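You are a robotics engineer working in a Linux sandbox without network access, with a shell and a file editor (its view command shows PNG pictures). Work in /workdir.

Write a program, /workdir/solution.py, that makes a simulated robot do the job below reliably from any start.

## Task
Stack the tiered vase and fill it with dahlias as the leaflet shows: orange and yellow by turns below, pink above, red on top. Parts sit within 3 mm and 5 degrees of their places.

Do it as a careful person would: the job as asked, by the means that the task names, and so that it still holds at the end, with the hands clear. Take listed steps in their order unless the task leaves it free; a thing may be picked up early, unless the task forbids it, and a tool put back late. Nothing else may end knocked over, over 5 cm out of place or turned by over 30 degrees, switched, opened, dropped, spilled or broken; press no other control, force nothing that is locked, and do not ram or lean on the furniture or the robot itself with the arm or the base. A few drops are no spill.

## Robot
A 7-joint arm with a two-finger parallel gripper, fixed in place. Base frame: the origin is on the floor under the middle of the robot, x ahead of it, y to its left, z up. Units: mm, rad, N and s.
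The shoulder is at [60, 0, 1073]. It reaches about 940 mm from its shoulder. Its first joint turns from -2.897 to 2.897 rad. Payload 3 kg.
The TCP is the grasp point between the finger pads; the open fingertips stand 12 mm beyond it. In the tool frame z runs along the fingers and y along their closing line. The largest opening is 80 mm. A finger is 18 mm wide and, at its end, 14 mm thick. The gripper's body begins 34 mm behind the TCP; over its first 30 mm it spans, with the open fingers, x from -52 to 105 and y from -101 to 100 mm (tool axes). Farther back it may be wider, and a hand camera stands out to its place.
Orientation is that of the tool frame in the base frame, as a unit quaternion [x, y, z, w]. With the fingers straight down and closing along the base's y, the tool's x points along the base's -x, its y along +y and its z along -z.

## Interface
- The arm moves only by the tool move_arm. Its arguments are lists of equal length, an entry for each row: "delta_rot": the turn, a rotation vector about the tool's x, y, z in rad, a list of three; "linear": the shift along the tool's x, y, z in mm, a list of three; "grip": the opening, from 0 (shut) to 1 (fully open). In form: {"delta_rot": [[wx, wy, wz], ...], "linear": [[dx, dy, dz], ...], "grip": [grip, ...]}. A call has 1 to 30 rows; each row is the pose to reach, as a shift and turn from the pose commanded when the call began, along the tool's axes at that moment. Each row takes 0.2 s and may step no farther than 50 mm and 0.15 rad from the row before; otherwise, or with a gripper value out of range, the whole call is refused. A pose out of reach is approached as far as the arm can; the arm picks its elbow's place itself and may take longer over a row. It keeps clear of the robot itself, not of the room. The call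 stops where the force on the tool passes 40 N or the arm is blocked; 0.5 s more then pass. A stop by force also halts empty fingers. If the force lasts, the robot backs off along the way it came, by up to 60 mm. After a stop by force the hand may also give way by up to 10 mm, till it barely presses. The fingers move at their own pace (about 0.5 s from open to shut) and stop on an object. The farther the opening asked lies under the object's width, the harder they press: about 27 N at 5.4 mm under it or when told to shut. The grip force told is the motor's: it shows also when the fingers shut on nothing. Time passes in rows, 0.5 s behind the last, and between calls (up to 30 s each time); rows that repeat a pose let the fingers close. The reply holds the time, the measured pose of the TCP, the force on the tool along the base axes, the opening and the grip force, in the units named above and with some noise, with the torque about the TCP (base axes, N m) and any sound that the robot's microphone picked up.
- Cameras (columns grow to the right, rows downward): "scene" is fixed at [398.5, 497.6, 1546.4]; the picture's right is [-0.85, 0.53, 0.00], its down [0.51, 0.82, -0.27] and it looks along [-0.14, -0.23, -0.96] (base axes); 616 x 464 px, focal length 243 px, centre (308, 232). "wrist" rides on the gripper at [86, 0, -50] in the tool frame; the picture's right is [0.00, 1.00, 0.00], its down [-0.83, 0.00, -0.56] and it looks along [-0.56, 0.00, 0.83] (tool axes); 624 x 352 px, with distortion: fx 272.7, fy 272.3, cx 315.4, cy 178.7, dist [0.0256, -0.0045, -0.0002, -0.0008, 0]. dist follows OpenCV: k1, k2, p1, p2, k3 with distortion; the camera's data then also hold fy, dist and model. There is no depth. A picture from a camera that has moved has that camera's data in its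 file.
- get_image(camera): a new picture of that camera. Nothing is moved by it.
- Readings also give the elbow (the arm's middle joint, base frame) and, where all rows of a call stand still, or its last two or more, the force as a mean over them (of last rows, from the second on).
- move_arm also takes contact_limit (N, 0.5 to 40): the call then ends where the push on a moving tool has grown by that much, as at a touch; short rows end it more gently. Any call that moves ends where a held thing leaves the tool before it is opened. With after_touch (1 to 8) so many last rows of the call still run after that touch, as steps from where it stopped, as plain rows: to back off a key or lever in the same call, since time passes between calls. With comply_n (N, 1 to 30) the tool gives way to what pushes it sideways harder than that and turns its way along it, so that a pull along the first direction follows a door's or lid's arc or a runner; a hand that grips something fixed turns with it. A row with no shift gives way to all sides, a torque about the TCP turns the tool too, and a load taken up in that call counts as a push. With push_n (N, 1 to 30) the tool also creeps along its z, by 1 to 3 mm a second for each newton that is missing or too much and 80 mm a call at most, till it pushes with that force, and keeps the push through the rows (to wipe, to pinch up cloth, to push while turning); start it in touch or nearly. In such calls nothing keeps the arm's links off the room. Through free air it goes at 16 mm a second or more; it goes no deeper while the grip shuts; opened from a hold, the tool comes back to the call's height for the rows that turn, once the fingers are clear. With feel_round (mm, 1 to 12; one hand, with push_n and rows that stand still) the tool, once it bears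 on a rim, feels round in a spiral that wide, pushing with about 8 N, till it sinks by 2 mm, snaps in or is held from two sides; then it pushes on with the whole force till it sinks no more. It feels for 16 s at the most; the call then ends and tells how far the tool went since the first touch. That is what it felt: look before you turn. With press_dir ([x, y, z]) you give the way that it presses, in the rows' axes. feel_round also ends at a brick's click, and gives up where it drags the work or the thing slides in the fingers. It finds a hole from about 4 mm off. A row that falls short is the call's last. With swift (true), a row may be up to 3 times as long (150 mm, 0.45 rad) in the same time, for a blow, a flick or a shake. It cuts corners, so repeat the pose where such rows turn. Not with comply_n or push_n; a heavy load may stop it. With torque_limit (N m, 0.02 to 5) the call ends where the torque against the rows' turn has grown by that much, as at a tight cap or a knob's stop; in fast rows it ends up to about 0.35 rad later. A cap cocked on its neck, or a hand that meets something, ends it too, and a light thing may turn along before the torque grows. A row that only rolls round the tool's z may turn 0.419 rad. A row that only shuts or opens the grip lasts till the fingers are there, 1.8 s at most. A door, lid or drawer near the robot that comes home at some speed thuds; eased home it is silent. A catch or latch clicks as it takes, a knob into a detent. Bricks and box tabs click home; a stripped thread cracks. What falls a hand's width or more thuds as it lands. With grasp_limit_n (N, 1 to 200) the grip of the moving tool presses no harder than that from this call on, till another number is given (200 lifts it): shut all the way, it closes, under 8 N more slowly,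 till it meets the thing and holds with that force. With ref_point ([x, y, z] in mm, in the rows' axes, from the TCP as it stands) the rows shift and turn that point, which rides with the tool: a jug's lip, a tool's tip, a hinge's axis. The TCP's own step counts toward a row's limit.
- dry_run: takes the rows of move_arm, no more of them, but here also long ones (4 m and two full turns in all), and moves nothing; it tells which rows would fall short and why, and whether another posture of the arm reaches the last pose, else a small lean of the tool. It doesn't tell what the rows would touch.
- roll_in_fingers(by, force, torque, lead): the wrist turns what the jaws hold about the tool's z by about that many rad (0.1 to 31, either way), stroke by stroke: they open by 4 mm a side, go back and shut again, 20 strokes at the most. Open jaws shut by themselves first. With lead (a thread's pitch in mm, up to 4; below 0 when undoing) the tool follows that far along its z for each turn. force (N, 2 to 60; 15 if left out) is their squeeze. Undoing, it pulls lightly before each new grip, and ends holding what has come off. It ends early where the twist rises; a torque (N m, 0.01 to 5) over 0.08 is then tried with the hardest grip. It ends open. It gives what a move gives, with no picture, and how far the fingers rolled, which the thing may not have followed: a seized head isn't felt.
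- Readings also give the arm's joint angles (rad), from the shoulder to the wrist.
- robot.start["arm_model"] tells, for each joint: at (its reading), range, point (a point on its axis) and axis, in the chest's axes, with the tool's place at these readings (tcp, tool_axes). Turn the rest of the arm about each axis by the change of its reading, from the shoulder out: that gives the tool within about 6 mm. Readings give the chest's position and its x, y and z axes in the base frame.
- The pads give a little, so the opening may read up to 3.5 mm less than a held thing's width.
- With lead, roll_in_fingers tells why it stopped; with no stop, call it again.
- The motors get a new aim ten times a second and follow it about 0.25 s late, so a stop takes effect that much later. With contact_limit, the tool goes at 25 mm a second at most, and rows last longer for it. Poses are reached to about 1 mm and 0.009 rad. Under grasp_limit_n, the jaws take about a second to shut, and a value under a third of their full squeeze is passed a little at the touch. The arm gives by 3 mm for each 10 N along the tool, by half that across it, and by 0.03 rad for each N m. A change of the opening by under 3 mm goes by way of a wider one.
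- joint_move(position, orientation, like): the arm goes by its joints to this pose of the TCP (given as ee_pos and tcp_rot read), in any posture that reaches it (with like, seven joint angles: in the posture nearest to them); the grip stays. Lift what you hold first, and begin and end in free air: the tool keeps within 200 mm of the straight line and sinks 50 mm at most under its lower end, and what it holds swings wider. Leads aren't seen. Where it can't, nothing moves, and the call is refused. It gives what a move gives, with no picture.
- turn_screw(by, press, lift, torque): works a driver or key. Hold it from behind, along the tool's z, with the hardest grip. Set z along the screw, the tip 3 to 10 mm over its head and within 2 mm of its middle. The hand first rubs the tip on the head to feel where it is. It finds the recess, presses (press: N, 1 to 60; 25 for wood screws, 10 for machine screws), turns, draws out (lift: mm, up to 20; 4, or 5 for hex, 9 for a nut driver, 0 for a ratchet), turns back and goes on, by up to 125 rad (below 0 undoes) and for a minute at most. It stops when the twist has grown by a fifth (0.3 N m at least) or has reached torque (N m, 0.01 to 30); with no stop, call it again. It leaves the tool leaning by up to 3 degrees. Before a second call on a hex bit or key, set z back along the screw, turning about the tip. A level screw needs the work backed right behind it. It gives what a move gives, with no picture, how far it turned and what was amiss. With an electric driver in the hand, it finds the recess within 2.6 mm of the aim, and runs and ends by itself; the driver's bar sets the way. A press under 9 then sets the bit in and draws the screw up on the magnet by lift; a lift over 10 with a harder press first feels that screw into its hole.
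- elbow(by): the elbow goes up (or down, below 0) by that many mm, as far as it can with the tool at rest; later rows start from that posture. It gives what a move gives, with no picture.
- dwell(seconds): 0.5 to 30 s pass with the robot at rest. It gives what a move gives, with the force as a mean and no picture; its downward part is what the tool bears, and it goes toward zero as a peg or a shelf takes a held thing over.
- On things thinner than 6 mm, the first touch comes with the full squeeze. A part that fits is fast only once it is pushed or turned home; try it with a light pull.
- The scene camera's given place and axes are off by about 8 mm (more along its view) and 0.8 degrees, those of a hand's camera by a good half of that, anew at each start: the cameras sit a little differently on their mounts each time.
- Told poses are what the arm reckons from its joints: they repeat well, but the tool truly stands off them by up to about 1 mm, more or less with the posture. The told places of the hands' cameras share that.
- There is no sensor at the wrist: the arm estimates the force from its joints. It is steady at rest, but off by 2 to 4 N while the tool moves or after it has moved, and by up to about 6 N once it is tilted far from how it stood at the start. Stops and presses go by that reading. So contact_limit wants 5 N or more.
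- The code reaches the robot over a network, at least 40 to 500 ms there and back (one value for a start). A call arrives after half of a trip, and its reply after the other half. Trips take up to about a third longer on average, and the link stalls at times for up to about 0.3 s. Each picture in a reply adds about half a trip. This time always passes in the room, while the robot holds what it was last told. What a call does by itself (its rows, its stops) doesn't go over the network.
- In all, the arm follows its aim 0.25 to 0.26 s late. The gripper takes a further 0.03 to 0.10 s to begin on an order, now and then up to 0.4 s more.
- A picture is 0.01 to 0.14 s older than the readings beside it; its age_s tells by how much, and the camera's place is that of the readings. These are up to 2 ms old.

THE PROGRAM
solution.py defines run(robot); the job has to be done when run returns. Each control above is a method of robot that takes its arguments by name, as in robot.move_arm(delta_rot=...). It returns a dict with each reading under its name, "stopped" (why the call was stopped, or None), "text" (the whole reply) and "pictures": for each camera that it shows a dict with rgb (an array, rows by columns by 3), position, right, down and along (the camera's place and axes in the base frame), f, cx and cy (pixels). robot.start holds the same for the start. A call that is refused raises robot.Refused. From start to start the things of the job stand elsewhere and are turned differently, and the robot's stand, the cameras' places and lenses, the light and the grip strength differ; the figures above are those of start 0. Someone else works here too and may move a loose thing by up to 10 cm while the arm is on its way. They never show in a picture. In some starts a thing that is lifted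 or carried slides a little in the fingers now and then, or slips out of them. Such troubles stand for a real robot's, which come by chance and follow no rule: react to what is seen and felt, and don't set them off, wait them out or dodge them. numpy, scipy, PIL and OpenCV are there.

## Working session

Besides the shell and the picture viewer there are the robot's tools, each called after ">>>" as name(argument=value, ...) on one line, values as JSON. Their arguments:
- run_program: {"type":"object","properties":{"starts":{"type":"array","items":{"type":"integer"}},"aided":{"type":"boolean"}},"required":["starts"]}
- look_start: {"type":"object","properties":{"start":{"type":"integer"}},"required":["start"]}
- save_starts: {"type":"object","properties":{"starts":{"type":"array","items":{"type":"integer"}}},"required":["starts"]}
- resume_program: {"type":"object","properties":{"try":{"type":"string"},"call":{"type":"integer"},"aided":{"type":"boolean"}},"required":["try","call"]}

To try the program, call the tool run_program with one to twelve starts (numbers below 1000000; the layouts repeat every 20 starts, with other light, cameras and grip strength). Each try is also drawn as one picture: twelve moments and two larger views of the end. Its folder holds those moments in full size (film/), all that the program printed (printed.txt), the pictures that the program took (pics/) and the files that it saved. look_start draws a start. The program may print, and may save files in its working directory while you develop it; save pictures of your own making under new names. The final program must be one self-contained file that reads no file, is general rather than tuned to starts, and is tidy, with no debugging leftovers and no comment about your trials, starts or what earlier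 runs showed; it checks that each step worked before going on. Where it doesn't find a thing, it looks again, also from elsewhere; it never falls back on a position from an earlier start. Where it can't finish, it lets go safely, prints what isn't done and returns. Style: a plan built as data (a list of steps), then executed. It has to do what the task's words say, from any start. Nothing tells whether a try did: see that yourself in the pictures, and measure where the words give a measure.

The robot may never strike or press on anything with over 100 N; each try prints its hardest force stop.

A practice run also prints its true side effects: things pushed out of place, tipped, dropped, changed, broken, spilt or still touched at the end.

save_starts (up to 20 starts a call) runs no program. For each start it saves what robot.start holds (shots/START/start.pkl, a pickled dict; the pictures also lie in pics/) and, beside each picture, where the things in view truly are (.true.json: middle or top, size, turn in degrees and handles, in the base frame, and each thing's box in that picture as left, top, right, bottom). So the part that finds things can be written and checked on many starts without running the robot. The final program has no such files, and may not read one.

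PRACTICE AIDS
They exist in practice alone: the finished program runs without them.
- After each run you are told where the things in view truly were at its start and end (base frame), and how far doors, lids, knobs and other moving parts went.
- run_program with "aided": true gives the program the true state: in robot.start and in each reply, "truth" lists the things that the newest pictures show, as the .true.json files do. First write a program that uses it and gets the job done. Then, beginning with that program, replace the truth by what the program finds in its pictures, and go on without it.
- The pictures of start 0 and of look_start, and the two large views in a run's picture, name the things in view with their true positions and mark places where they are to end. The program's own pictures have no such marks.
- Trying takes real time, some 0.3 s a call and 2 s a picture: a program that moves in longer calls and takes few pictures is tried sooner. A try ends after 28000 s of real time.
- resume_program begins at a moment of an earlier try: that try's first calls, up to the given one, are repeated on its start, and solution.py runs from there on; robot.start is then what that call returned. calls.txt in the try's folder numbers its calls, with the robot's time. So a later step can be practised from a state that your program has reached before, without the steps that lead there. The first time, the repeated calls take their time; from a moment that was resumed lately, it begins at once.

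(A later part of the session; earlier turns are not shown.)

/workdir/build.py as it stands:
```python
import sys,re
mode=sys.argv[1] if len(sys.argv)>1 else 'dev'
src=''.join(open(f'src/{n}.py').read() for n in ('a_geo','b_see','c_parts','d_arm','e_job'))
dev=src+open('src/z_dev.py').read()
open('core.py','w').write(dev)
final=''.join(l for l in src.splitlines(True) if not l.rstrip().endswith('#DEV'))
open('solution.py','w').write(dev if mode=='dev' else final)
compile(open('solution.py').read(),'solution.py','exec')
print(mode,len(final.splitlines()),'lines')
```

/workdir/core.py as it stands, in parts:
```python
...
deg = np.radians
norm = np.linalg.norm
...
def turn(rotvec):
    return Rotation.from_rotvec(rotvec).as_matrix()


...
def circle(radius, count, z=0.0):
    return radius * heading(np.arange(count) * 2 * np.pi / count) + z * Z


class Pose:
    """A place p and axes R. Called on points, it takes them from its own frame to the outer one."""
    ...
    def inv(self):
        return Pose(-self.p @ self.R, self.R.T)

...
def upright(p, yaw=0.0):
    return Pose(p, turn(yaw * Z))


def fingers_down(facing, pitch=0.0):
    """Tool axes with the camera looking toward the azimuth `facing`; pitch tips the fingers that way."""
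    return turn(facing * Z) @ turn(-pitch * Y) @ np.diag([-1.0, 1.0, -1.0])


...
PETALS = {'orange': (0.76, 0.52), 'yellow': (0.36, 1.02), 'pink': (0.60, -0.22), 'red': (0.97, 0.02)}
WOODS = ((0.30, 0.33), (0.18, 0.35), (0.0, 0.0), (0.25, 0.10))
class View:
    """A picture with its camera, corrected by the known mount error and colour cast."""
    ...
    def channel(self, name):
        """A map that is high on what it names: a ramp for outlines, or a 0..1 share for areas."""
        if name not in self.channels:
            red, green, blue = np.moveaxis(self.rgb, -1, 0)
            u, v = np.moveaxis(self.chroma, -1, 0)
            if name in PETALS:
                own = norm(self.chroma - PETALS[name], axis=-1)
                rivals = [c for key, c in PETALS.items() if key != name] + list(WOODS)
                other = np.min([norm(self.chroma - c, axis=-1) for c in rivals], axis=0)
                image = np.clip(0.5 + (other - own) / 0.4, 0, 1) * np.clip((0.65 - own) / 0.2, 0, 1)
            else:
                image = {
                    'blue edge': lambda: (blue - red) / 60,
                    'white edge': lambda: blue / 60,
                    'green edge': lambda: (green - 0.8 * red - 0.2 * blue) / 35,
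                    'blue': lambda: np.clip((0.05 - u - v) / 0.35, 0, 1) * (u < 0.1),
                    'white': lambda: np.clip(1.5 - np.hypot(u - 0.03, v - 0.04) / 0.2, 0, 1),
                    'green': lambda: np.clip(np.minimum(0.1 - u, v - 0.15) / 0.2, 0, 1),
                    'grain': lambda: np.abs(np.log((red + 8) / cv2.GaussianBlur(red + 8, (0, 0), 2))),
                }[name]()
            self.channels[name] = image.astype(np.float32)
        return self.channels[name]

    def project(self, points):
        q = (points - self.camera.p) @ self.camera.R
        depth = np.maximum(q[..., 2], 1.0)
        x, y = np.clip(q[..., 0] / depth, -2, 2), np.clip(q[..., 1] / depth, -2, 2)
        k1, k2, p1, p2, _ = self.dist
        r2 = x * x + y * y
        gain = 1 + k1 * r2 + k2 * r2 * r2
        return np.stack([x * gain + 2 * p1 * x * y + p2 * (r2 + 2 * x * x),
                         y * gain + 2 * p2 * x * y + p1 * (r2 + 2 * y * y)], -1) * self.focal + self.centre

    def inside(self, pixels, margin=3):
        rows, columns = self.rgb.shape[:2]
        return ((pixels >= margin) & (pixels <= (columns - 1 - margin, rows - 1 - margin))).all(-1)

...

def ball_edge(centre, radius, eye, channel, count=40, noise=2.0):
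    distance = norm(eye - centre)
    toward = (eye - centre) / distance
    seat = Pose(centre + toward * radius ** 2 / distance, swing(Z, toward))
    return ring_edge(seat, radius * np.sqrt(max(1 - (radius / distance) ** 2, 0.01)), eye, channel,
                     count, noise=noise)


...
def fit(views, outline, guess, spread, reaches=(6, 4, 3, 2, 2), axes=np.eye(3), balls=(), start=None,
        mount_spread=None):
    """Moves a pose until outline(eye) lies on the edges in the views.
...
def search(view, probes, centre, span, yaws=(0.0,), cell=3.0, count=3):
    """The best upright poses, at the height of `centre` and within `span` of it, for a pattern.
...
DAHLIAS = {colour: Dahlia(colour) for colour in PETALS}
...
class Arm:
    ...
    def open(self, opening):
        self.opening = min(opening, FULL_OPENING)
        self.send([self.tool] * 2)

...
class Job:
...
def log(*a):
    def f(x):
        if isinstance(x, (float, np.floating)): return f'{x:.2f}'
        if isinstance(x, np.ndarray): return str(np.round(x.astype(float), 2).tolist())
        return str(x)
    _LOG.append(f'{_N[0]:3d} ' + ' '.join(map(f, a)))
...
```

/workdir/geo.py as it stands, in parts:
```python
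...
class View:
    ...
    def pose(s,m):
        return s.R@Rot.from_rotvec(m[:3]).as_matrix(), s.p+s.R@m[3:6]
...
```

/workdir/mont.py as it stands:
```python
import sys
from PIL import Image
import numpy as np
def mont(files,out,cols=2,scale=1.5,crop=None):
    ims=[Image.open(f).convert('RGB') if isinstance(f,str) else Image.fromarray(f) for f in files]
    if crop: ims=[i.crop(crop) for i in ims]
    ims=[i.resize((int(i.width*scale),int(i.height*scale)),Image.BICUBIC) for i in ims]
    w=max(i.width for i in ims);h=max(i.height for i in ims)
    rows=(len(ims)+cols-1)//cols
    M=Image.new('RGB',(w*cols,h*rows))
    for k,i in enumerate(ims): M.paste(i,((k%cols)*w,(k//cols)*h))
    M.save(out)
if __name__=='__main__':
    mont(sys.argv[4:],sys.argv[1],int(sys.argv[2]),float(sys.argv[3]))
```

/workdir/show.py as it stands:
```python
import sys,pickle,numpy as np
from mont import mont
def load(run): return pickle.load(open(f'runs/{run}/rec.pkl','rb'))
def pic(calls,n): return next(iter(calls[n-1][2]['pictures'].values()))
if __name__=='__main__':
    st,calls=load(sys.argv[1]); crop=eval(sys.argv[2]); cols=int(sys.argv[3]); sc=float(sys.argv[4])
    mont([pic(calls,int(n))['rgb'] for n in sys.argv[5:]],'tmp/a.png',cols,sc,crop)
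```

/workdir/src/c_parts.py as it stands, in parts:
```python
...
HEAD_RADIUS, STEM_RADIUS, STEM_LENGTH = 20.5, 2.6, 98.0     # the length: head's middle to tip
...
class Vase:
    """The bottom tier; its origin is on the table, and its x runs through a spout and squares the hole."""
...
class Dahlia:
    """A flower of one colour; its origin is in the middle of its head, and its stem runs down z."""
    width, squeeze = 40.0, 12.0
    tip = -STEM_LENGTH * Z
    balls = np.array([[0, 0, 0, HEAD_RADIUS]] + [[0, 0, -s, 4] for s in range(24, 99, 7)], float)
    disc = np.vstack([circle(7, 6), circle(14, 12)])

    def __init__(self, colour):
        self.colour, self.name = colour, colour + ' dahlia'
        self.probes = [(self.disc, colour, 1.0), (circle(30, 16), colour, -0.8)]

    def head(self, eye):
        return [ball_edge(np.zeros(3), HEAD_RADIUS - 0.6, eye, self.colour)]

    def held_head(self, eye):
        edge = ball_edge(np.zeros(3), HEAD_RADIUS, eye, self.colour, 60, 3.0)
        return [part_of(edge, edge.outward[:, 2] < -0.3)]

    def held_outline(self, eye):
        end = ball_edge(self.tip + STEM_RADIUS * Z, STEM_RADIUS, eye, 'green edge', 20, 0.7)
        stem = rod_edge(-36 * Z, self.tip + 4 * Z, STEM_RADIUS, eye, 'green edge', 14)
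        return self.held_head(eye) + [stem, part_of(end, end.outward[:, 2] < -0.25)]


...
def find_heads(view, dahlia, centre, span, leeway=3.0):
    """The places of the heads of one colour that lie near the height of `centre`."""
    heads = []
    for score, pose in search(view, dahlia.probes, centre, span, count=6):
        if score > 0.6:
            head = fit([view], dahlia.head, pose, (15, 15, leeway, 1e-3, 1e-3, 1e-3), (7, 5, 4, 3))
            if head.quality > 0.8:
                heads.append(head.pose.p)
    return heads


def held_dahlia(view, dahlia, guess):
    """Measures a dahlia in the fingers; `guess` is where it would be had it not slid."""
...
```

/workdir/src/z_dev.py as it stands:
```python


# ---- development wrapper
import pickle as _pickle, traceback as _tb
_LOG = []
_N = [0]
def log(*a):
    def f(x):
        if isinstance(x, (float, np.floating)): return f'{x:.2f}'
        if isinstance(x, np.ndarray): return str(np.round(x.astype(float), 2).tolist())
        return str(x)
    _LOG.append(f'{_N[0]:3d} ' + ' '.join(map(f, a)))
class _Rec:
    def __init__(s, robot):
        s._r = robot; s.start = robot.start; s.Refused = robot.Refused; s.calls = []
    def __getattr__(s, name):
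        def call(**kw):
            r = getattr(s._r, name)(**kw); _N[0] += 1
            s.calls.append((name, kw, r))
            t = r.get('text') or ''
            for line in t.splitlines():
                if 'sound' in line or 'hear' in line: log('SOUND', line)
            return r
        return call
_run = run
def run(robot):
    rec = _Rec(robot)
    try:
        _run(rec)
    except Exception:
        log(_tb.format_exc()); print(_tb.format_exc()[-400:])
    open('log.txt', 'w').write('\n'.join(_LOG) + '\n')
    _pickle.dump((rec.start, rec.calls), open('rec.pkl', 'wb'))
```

View /workdir/tmp/a.png

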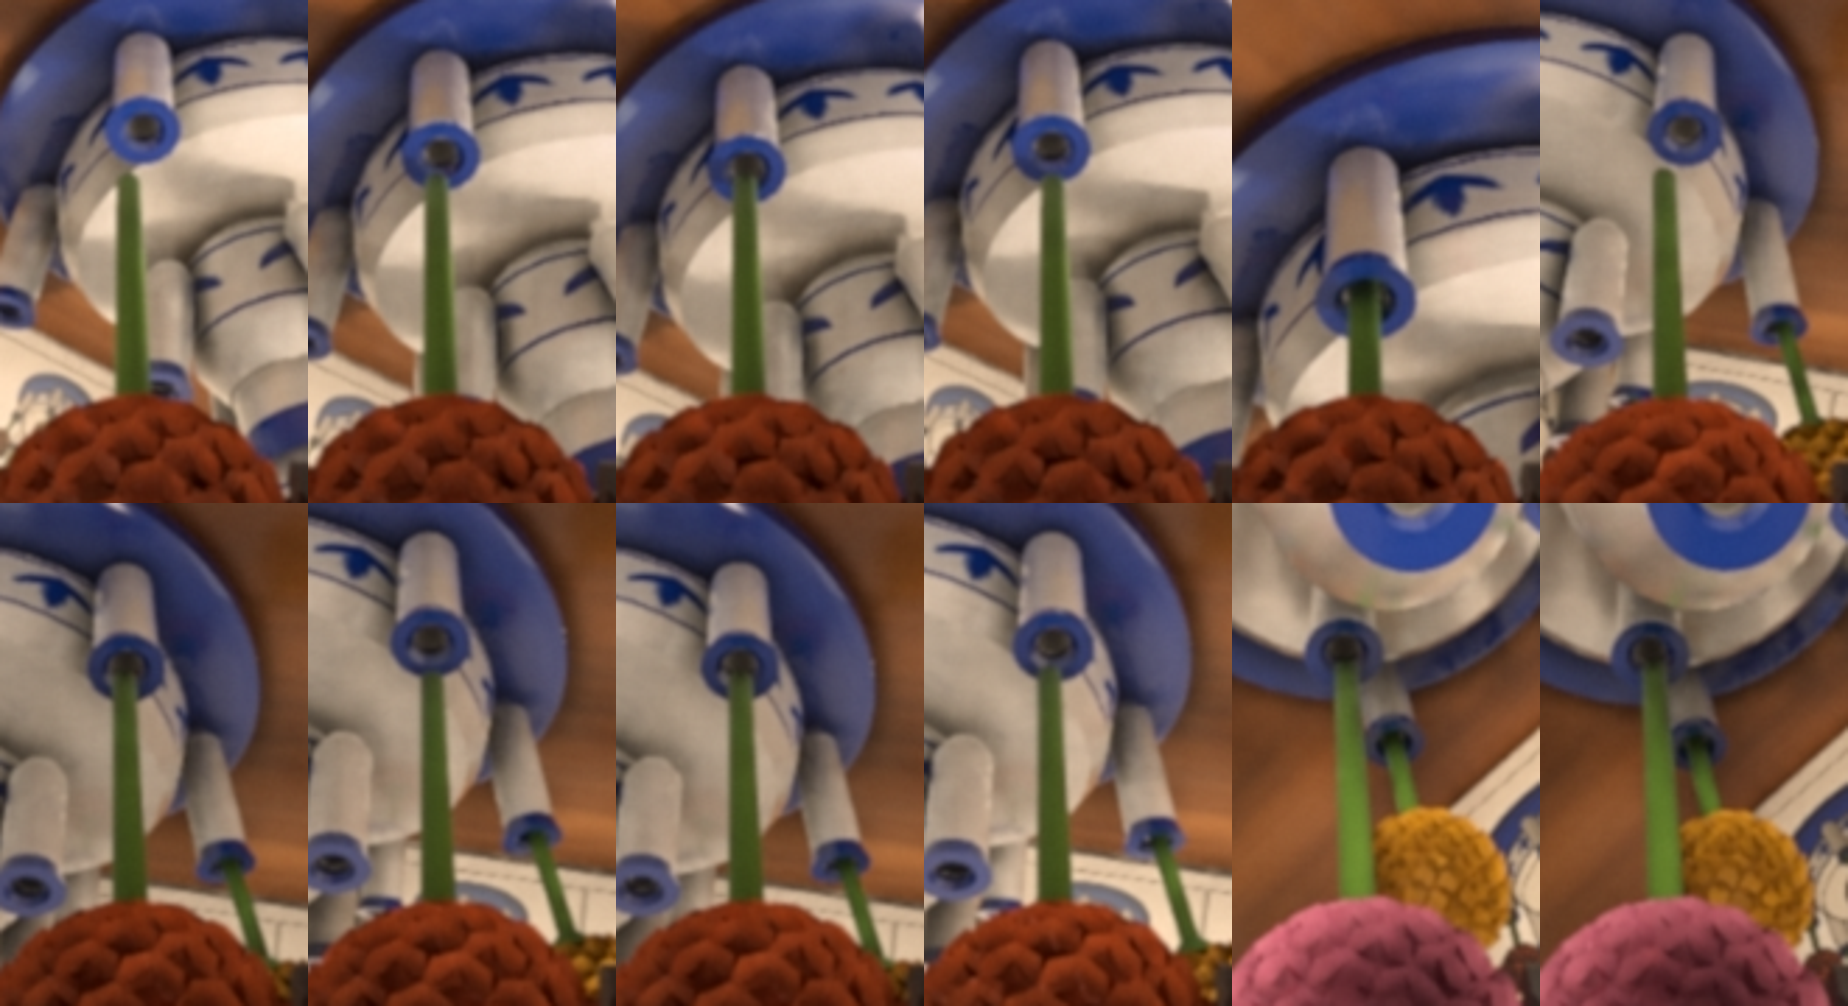

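```bash
cd /workdir && sed -i 's/^def pic(calls,n): .*/def pic(calls,n):\n    while not calls[n-1][2].get("pictures"): n-=1\n    return next(iter(calls[n-1][2]["pictures"].values()))/' show.py && python - <<'EOF'
from show import *
L=[]
for run,n in [('009_start0',268),('009_start1',163),('009_start2',80),('009_start4',98),('009_start4',190),('009_start5',77),('009_start2',247),('009_start4',288),('009_start4',290)]:
    st,calls=load(run); L.append(pic(calls,n)['rgb'])
mont(L,'tmp/a.png',3,1)
EOF
```

```text
(no output)
```

View /workdir/tmp/a.png

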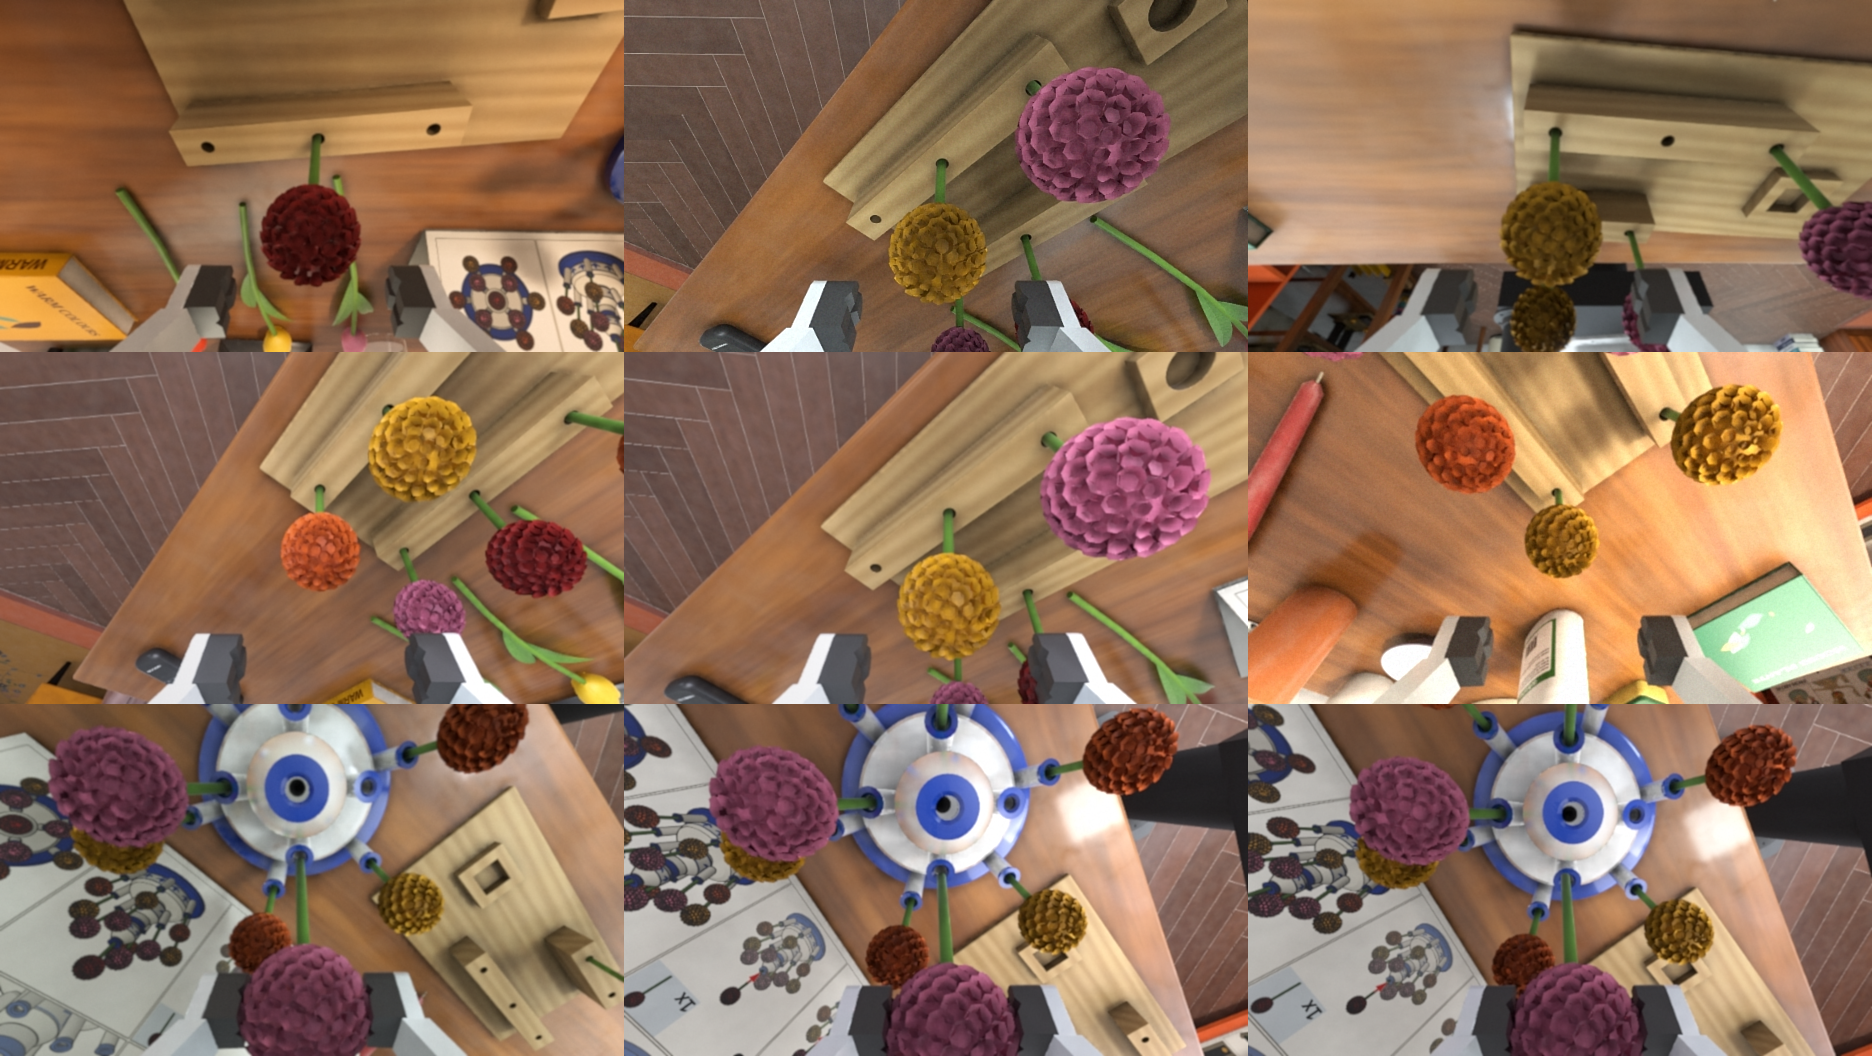

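```bash
cd /workdir && cat > rl.py <<'EOF'
from core import *
from show import *
import re,ast,glob,os
np.set_printoptions(precision=2,suppress=True,linewidth=200)
class Run:
    def __init__(s,run):
        s.name=run; s.start,s.calls=load(run); s.lines=[l.rstrip() for l in open(f'runs/{run}/log.txt')]
        c=[l for l in s.lines if ' calib ' in l][-1]; v=[ast.literal_eval(x) for x in re.findall(r'\[[^\]]*\]',c)]
        s.mount=Pose(v[1],turn(deg(v[2]))); s.cast=np.array(v[4])
    def view(s,n): return View(pic(s.calls,n),s.mount,s.cast)
    def truth(s,n):
        while not s.calls[n-1][2].get('pictures'): n-=1
        return s.calls[n-1][2].get('truth')
    def events(s):
        for l in s.lines:
            w=l.split()
            if len(w)>1 and w[0].isdigit(): yield int(w[0]),w[1],w[2:],[np.array(ast.literal_eval(x)) for x in re.findall(r'\[[-0-9., e]+\]',l)]
def runs(pat): return [os.path.basename(p) for p in sorted(glob.glob('runs/'+pat))]
EOF
cat > t6.py <<'EOF'
from rl import *
ims=[]
for run,n in [('009_start0',268),('009_start1',163),('009_start2',80),('009_start4',98),('009_start4',190),('009_start5',77)]:
    r=Run(run); e=[e for e in r.events() if e[1]=='pick' and e[0]<n][-1]; k=DAHLIAS[e[2][0]]; v=r.view(n); c=np.r_[e[3][0][:2],869]
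    sc,p=search(v,k.probes,c,25)[0]
    h=fit([v],k.head,p,(15,15,.5,1e-3,1e-3,1e-3),(7,5,4,3))
    u=v.project(p.p).astype(int)
    print(run,n,round(sc,2),h.quality,h.pose.p-c,np.median(v.chroma[u[1]-20:u[1]+20,u[0]-20:u[0]+20],axis=(0,1)),r.cast)
    ims.append((np.dstack([v.channel(k.colour)]*3)*255).astype(np.uint8))
mont(ims,'tmp/a.png',3,.8)
EOF
python t6.py
```

```text
009_start0 268 0.88 0.775 [-1.31 -1.54 -0.44] [0.98 0.07] [0.07 0.08]
009_start1 163 0.88 0.775 [-1.09 -0.18  0.39] [0.35 1.02] [-0.02  0.01]
009_start2 80 0.86 0.775 [ 1.46  0.81 -0.22] [0.35 0.99] [-0.03  0.  ]
009_start4 98 1.0 0.75 [ 1.42 -0.48  0.3 ] [0.77 0.51] [-0. -0.]
009_start4 190 0.85 0.1 [11.86 13.87 -0.02] [0.36 1.04] [-0. -0.]
009_start5 77 0.97 0.425 [-0.54  2.84 -0.03] [0.42 1.12] [0.   0.01]
```

View /workdir/tmp/a.png

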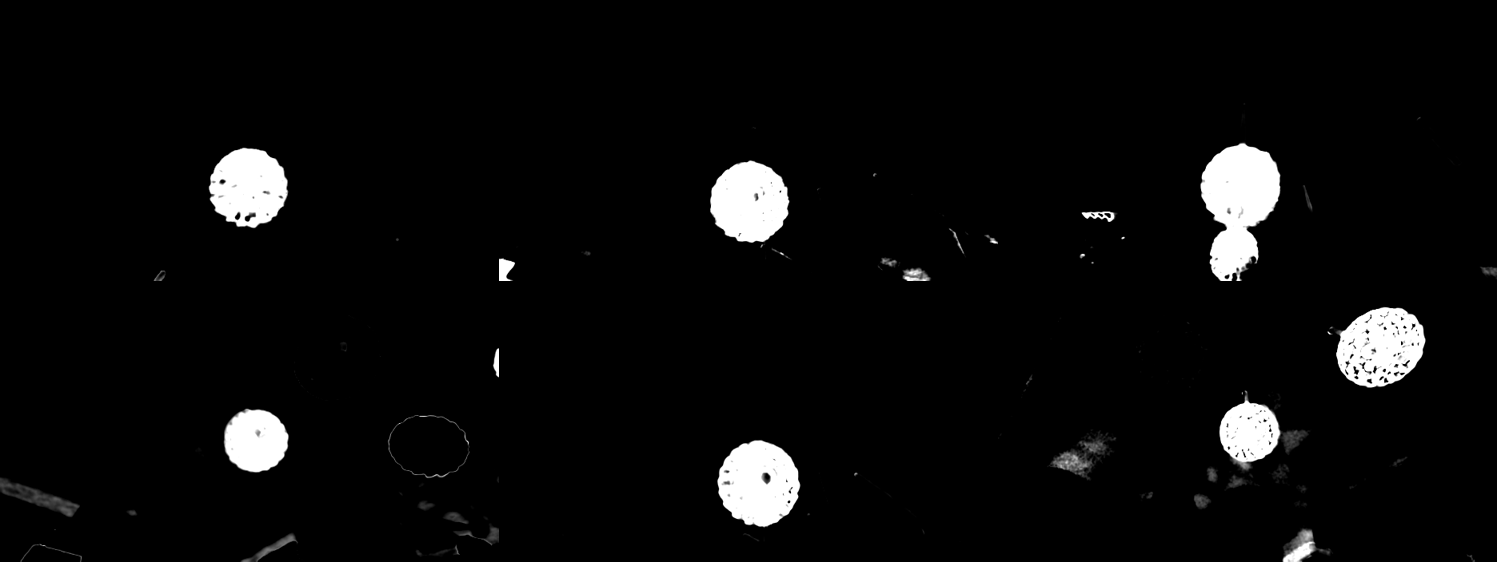

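```bash
cd /workdir && python - <<'EOF'
s=open('src/b_see.py').read()
i=s.index("            if name in PETALS:"); j=s.index("            else:\n                image = {")
s=s[:i]+'''            if name in PETALS:
                image = self.petal_share(name)
'''+s[j:]
s=s.replace('''    def project(self, points):''','''    def petal_share(self, colour):
        """Where the colour is nearer to these petals' than to any other; deeper shades count as theirs."""
        depth = np.maximum(norm(self.chroma, axis=-1, keepdims=True) / norm(PETALS[colour]), 1.0)
        rivals = [c for key, c in PETALS.items() if key != colour] + list(WOODS)
        own, *others = (norm(self.chroma / depth - c, axis=-1) for c in [PETALS[colour]] + rivals)
        share = np.clip(0.5 + (np.min(others, axis=0) - own) / 0.4, 0, 1) * np.clip((0.65 - own) / 0.2, 0, 1)
        return cv2.morphologyEx(share.astype(np.float32), cv2.MORPH_CLOSE, np.ones((3, 3), np.uint8))

    def scale(self, point):
        """Pixels per mm at a point."""
        return self.focal[0] / norm(point - self.camera.p)

    def project(self, points):''')
s=s.replace("'green': lambda: np.clip(np.minimum(0.1 - u, v - 0.15) / 0.2, 0, 1),","'green': lambda: np.clip((green - 0.78 * red - 0.22 * blue) / (0.25 * green + 3), 0, 1),")
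s=s.replace("def ball_edge(centre, radius, eye, channel, count=40, noise=2.0):","def ball_edge(centre, radius, eye, channel, count, noise):")
open('src/b_see.py','w').write(s)
s=open('src/c_parts.py').read()
s=s.replace("disc = np.vstack([circle(7, 6), circle(14, 12)])","disc = np.vstack([circle(9, 6), circle(17, 16)])").replace("(circle(30, 16), colour, -0.8)]","(circle(28, 16), colour, -0.8)]")
s=s.replace("return [ball_edge(np.zeros(3), HEAD_RADIUS - 0.6, eye, self.colour)]","return [ball_edge(np.zeros(3), HEAD_RADIUS - 0.2, eye, self.colour, 40, 1 + 500 / norm(eye))]")
s=s.replace("""            head = fit([view], dahlia.head, pose, (15, 15, leeway, 1e-3, 1e-3, 1e-3), (7, 5, 4, 3))
            if head.quality > 0.8:
""","""            reaches = np.ceil(np.array([6, 4, 3, 2.5]) * view.scale(pose.p))
            head = fit([view], dahlia.head, pose, (15, 15, leeway, 1e-3, 1e-3, 1e-3), reaches)
            log('    head', dahlia.colour, score, head.quality, head.pose.p)  #DEV
            if head.quality > 0.75:
""")
open('src/c_parts.py','w').write(s)
EOF
python build.py; cat > t7.py <<'EOF'
from rl import *
import core
S=[];bad=0
for run in runs('009*'):
    r=Run(run); last=None
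    for n,what,w,a in r.events():
        if what=='pick': k=DAHLIAS.get(w[0]); c=np.r_[a[0][:2],869]; last=None
        if k if what in('seen','TROUBLE') and 'k' in dir() else None:
            if what=='TROUBLE' and 'longer' not in w: continue
            v=r.view(n); sc,p=search(v,k.probes,c,25)[0]
            h=fit([v],k.head,p,(15,15,.5,1e-3,1e-3,1e-3),np.ceil(np.array([6,4,3,2.5])*v.scale(p.p)))
            h2=fit([v],k.head,p,(15,15,20,1e-3,1e-3,1e-3),np.ceil(np.array([6,4,3,2.5])*v.scale(p.p)))
            S.append([sc,h.quality,h2.pose.p[2]-869,norm(h.pose.p-last) if last is not None else np.nan,last is None]); last=h.pose.p
            if h.quality<.85 or sc<.75: print(run,n,k.colour,S[-1])
S=np.array(S)
for f in(1,0): print(np.nanpercentile(S[S[:,4]==f],[0,10,50,90,100],axis=0).T[:4])
EOF
python t7.py 2>&1 | grep -v Warn; cat > t8.py <<'EOF'
from rl import *
R=[]
for run in runs(sys.argv[1]):
    r=Run(run); L=[]; k=None
    def flush():
        if len(L)>1:
            T=np.array([l[1] for l in L]); d=np.ptp(T,axis=0); R.append(d)
            if d.max()>1.3: print(run,k.colour,[(l[0],l[1].round(1).tolist(),round(l[2],2)) for l in L])
    for n,what,w,a in r.events():
        if what=='pick': flush(); L=[]; k=DAHLIAS.get(w[0]); guess=None
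        if what=='grip' and k: t=r.calls[n-1][2]; tool=Pose(t['ee_pos'],Rotation.from_quat(t['tcp_rot']).as_matrix()); guess=Pose(a[0]*(1,0,1),tool.R.T)
        if what=='held' and k:
            v=r.view(n); f=held_dahlia(v,k,v.tool@guess); q=v.tool.inv()@f.pose; L.append((n,q(k.tip),f.quality))
    flush()
print(np.percentile(R,[50,90,100],axis=0))
EOF
python t8.py '009*'
```

```text
dev 954 lines
  return fnb._ureduce(a,
009_start0 268 red [0.8509053587913513, 0.8, np.float64(-3.3583055524566134), np.float64(0.10016181869804815), False]
009_start0 283 red [0.8392946124076843, 0.8, np.float64(-3.3709883445212654), np.float64(0.22651873225845154), False]
009_start4 170 orange [0.8999460935592651, 0.15, np.float64(-7.631855703432166), np.float64(21.30375128100753), False]
[[ 0.92  0.95  1.    1.    1.  ]
 [ 0.97  1.    1.    1.    1.  ]
 [-4.08 -3.41 -0.97  0.57  0.99]
 [  nan   nan   nan   nan   nan]]
[[ 0.8   0.81  0.86  0.93  1.  ]
 [ 0.15  0.91  1.    1.    1.  ]
 [-7.63 -2.65 -1.22 -0.37  0.26]
 [ 0.08  0.15  0.3   0.55 21.3 ]]
009_start0 pink [(211, [-0.8, -1.7, 97.5], 0.93), (213, [-2.5, -1.7, 97.5], 0.84)]
009_start3 pink [(252, [-16.4, -4.5, 96.2], 0.76), (254, [-15.6, -4.6, 96.2], 0.74), (256, [-26.5, -3.8, 93.7], 0.85), (262, [-42.1, 37.7, 79.2], 0.48), (264, [-23.8, -2.3, 94.5], 0.75), (266, [-24.7, -2.3, 94.3], 0.75), (268, [-28.5, -2.2, 93.3], 0.8)]
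[[ 0.37  0.09  0.11]
 [ 0.77  0.19  0.36]
 [26.43 42.32 17.02]]
```

```bash
cd /workdir && sed -n '/^2[4-7][0-9]/p' runs/009_start3/log.txt | grep -v -E "vase|tier" | cut -c1-170; python - <<'EOF'
from rl import *
r=Run('009_start3'); q=Run('009_start4')
for n in (249,252,254,256,262,264,268,273):
    print(n,[(t['centre'],t['tilt']) for t in r.truth(n) if t['name']=='pink dahlia' and t['tilt']!=17 and (t['centre'][2]!=881)])
L=[pic(r.calls,n)['rgb'] for n in (252,254,256,262,264,268,273)]+[pic(q.calls,170)['rgb'],(np.dstack([q.view(170).channel('orange')]*3)*255).astype(np.uint8)]
mont(L,'tmp/a.png',3,1)
EOF
```

```text
240 pick pink dahlia [856.45, -83.9, 870.67] roll 121.01
243   seen [858.61, -84.57, 869.09] [2.15, -0.68, -1.58]
246   seen [859.05, -84.48, 869.11] [0.44, 0.09, 0.02]
248   grip 40.00 [0.05, 0.15, 0.21] [2.2, -0.6, -1.0]
252   held 0.79 [-0.14, -0.01, -0.33] tip [-16.17, -4.56, 96.24] turn [2.92, 6.78, -0.03] 40.00
252   miss [11.33, 1.56, 17.29]
254   held 0.79 [-0.11, -0.03, -0.41] tip [-13.96, -4.59, 96.5] turn [2.93, 8.07, -0.07] 40.00
254   miss [1.52, -0.63, 4.56]
256   held 0.74 [-0.06, 0.0, -0.43] tip [-16.25, -4.51, 96.12] turn [2.9, 6.69, -0.01] 40.00
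256   miss [-1.14, 0.27, 3.68]
259 STOP stopped in row 4: the force on the tool changed by as much as was asked; the commanded pose now lies on the row's line, as far along as the tool got [602.4, 164.
260 STOP stopped in row 5: the force on the tool changed by as much as was asked; the commanded pose now lies on the row's line, as far along as the tool got [602.9, 165.
260   in [-0.39, 0.05, 24.17] [-0.1, -0.5, -0.1] [-0.833, 0.55, 1.176, 2.091, -0.534, 0.918, -0.911]
262   held 0.73 [-0.04, -0.01, -0.7] tip [-20.0, -2.43, 95.22] turn [1.65, 4.44, 0.0] 39.70
262   miss [-4.7, -1.95, 5.41]
264   held 0.76 [-0.08, 0.03, -0.62] tip [-25.08, -2.28, 94.11] turn [1.59, 1.42, 0.0] 39.70
264   miss [-4.93, 2.28, 4.02]
266   held 0.80 [-0.02, 0.03, -0.63] tip [-28.55, -2.24, 93.09] turn [1.58, -0.73, 0.0] 39.70
266   miss [-2.94, 0.69, 4.48]
268   held 0.78 [-0.1, 0.06, -0.44] tip [-27.89, -2.16, 93.51] turn [1.55, -0.28, -0.0] 39.70
268   miss [0.25, 0.03, 3.24]
272 STOP stopped in row 6: the force on the tool changed by as much as was asked; the commanded pose now lies on the row's line, as far along as the tool got [603.9, 171.
272   in [-0.4, 0.49, 1.14] [0.4, 0.6, -0.1] [-0.688, 0.546, 1.063, 2.066, -0.641, 0.941, -0.81]
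276 pick red dahlia [818.39, -34.95, 868.35] roll -2.36
278   seen [818.17, -35.83, 868.84] [-0.22, -0.87, 0.48]
249 [([860.0, -83.0, 829.0], 3)]
252 [([606.0, 168.0, 934.0], 14)]
254 [([603.0, 175.0, 923.0], 20)]
256 [([603.0, 175.0, 922.0], 21)]
262 [([602.0, 175.0, 924.0], 22)]
264 [([604.0, 175.0, 923.0], 19)]
268 [([604.0, 172.0, 921.0], 14)]
273 [([604.0, 182.0, 883.0], 14)]
```

View /workdir/tmp/a.png

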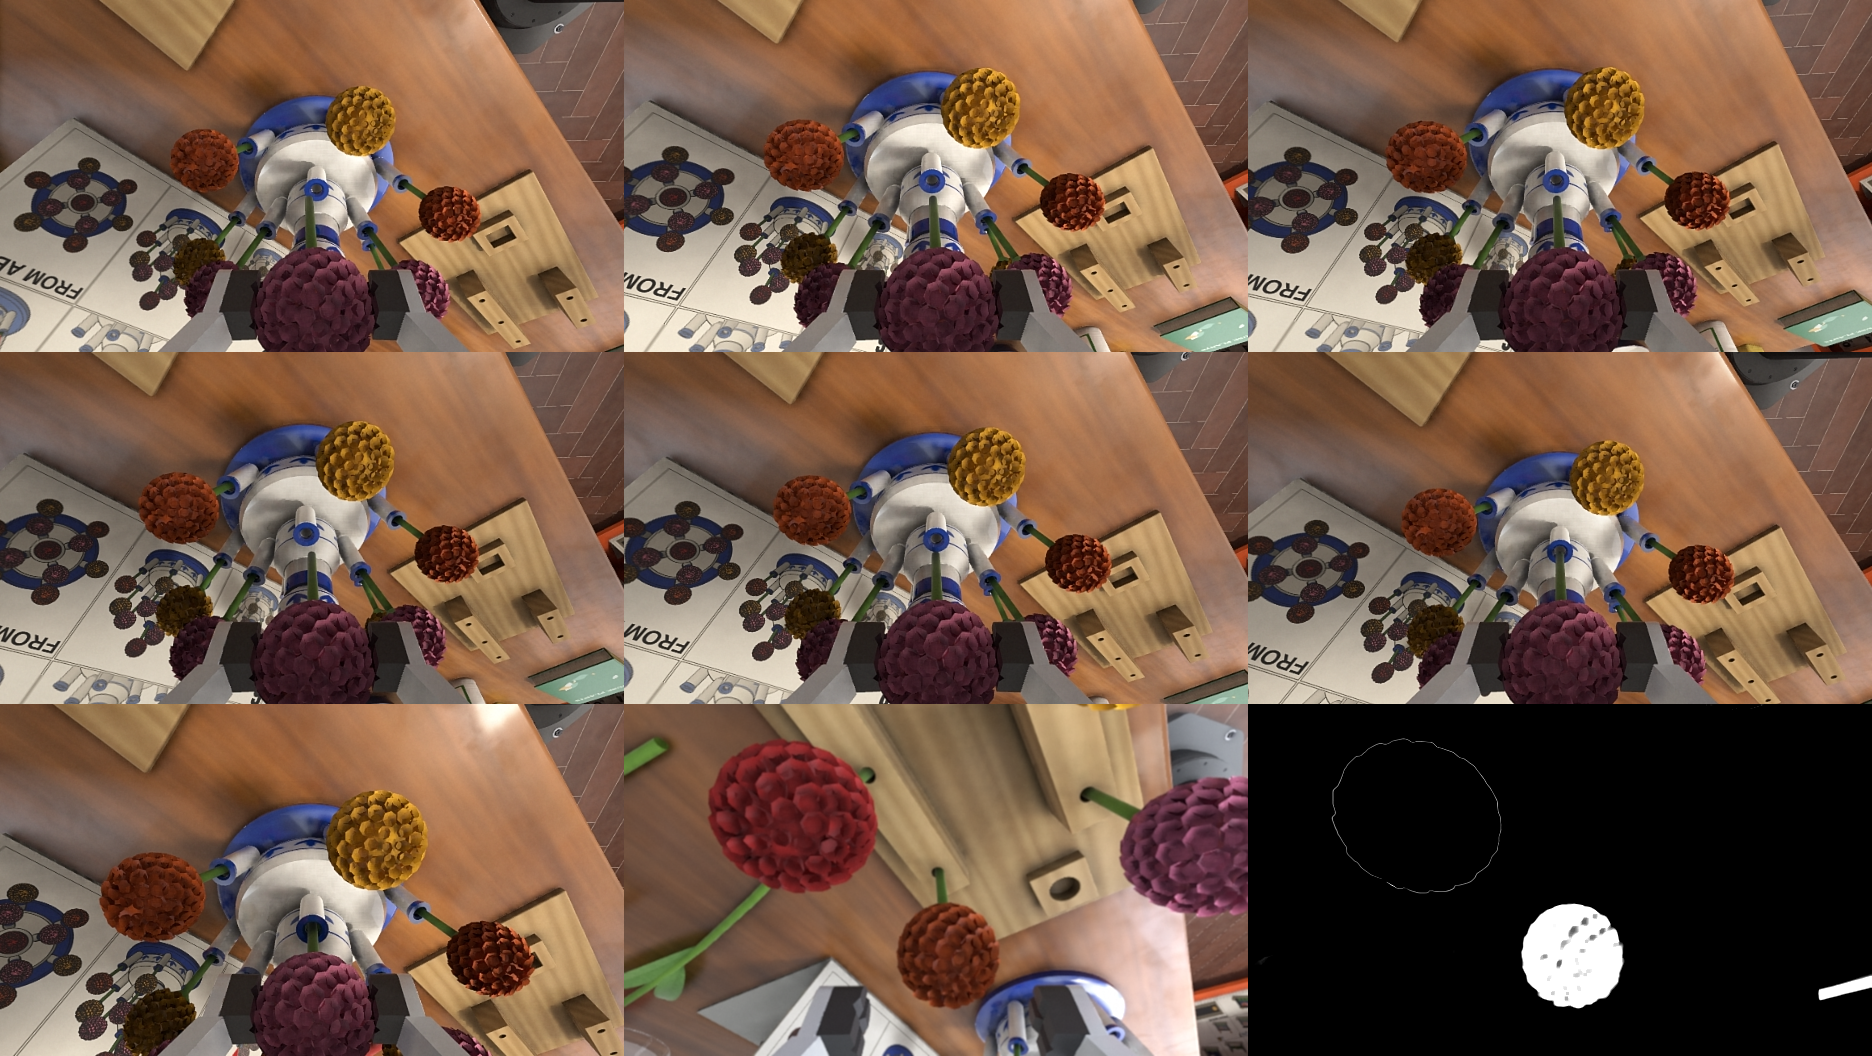

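```bash
cd /workdir && cat > t9.py <<'EOF'
from rl import *
for run in runs('009*'):
    r=Run(run); B=[];G=[];W=[]
    vase=None
    for n,what,w,a in r.events():
        if what=='calib': vase=upright(a[0],deg(float(w[4])))
        if what=='held' and n>55:
            v=r.view(n); tip=a[1]; h=a[0]
            def rgb(P): 
                u=np.rint(v.project(P)).astype(int); u=u[v.inside(u)]; return v.rgb[u[:,1],u[:,0]]
            G.append(rgb(v.tool(np.linspace(h*.6+tip*.4,h*.25+tip*.75,6))))
            b=rgb(np.vstack([vase(m(circle(7.3,8))) for m in Vase.mouths]+[vase(circle(75,24,10))])); B.append(b[b[:,2]>b[:,0]+25])
    B=np.vstack(B);G=np.vstack(G)
    k=(B[:,1]-B[:,0])/(B[:,2]-B[:,0])
    print(run,'blue',np.median(B,0).round(),'k',np.percentile(k,[1,10,50,90,99]),'stem',np.percentile(G,[5,50,95],axis=0).round().tolist(),np.percentile((G[:,1]-.55*G[:,0]-.45*G[:,2])/G[:,1],[5,50,95]))
EOF
python t9.py
```

```text
009_start0 blue [ 60.  69. 118.] k [-0.1   0.02  0.14  0.23  0.32] stem [[56.0, 70.0, 26.0], [75.0, 94.0, 41.0], [102.0, 139.0, 53.0]] [0.34 0.4  0.43]
009_start1 blue [ 54.  64. 110.] k [-0.03  0.11  0.19  0.26  0.43] stem [[43.0, 58.0, 22.0], [58.0, 83.0, 38.0], [74.0, 108.0, 47.0]] [0.36 0.42 0.44]
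009_start2 blue [ 68.  79. 131.] k [-0.14  0.08  0.18  0.25  0.42] stem [[64.0, 86.0, 35.0], [76.0, 106.0, 49.0], [101.0, 144.0, 64.0]] [0.33 0.41 0.43]
009_start3 blue [ 53.  63. 109.] k [-0.05  0.09  0.17  0.25  0.38] stem [[39.0, 51.0, 19.0], [58.0, 76.0, 36.0], [82.0, 118.0, 52.0]] [0.21 0.41 0.44]
009_start4 blue [ 74.  86. 147.] k [-0.1   0.07  0.17  0.22  0.35] stem [[45.0, 59.0, 25.0], [71.0, 100.0, 49.0], [102.0, 145.0, 63.0]] [0.36 0.41 0.43]
009_start5 blue [124. 125. 177.] k [-0.3  -0.13  0.09  0.21  0.26] stem [[59.0, 72.0, 24.0], [65.0, 78.0, 29.0], [70.0, 81.0, 34.0]] [0.33 0.38 0.4 ]
```

```bash
cd /workdir && cat > t10.py <<'EOF'
from rl import *
r=Run('009_start3'); ims=[]
for n in (252,254,256,262):
    v=r.view(n); k=DAHLIAS['pink']
    f=held_dahlia(v,k,v.tool@Pose(R=fingers_down(0,-deg(16))).inv())
    print((v.tool.inv()@f.pose)(k.tip),v.project(f.pose(k.tip)),f.quality)
    for im in (v.rgb,np.dstack([v.channel('green')*255]*3),np.dstack([v.channel('green edge')*128+128]*3)):
        ims.append(np.clip(im,0,255).astype(np.uint8))
mont(ims,'tmp/a.png',12,2.5,(282,160,342,270))
EOF
python t10.py
```

```text
[-16.31  -4.43  96.21] [308.19 184.83] 0.7543859649122807
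[-14.93  -4.63  96.4 ] [307.88 182.98] 0.7241379310344828
[-26.5   -3.83  93.78] [309.21 198.95] 0.8518518518518519
[-41.98  37.74  79.19] [370.84 230.54] 0.4716981132075472
```

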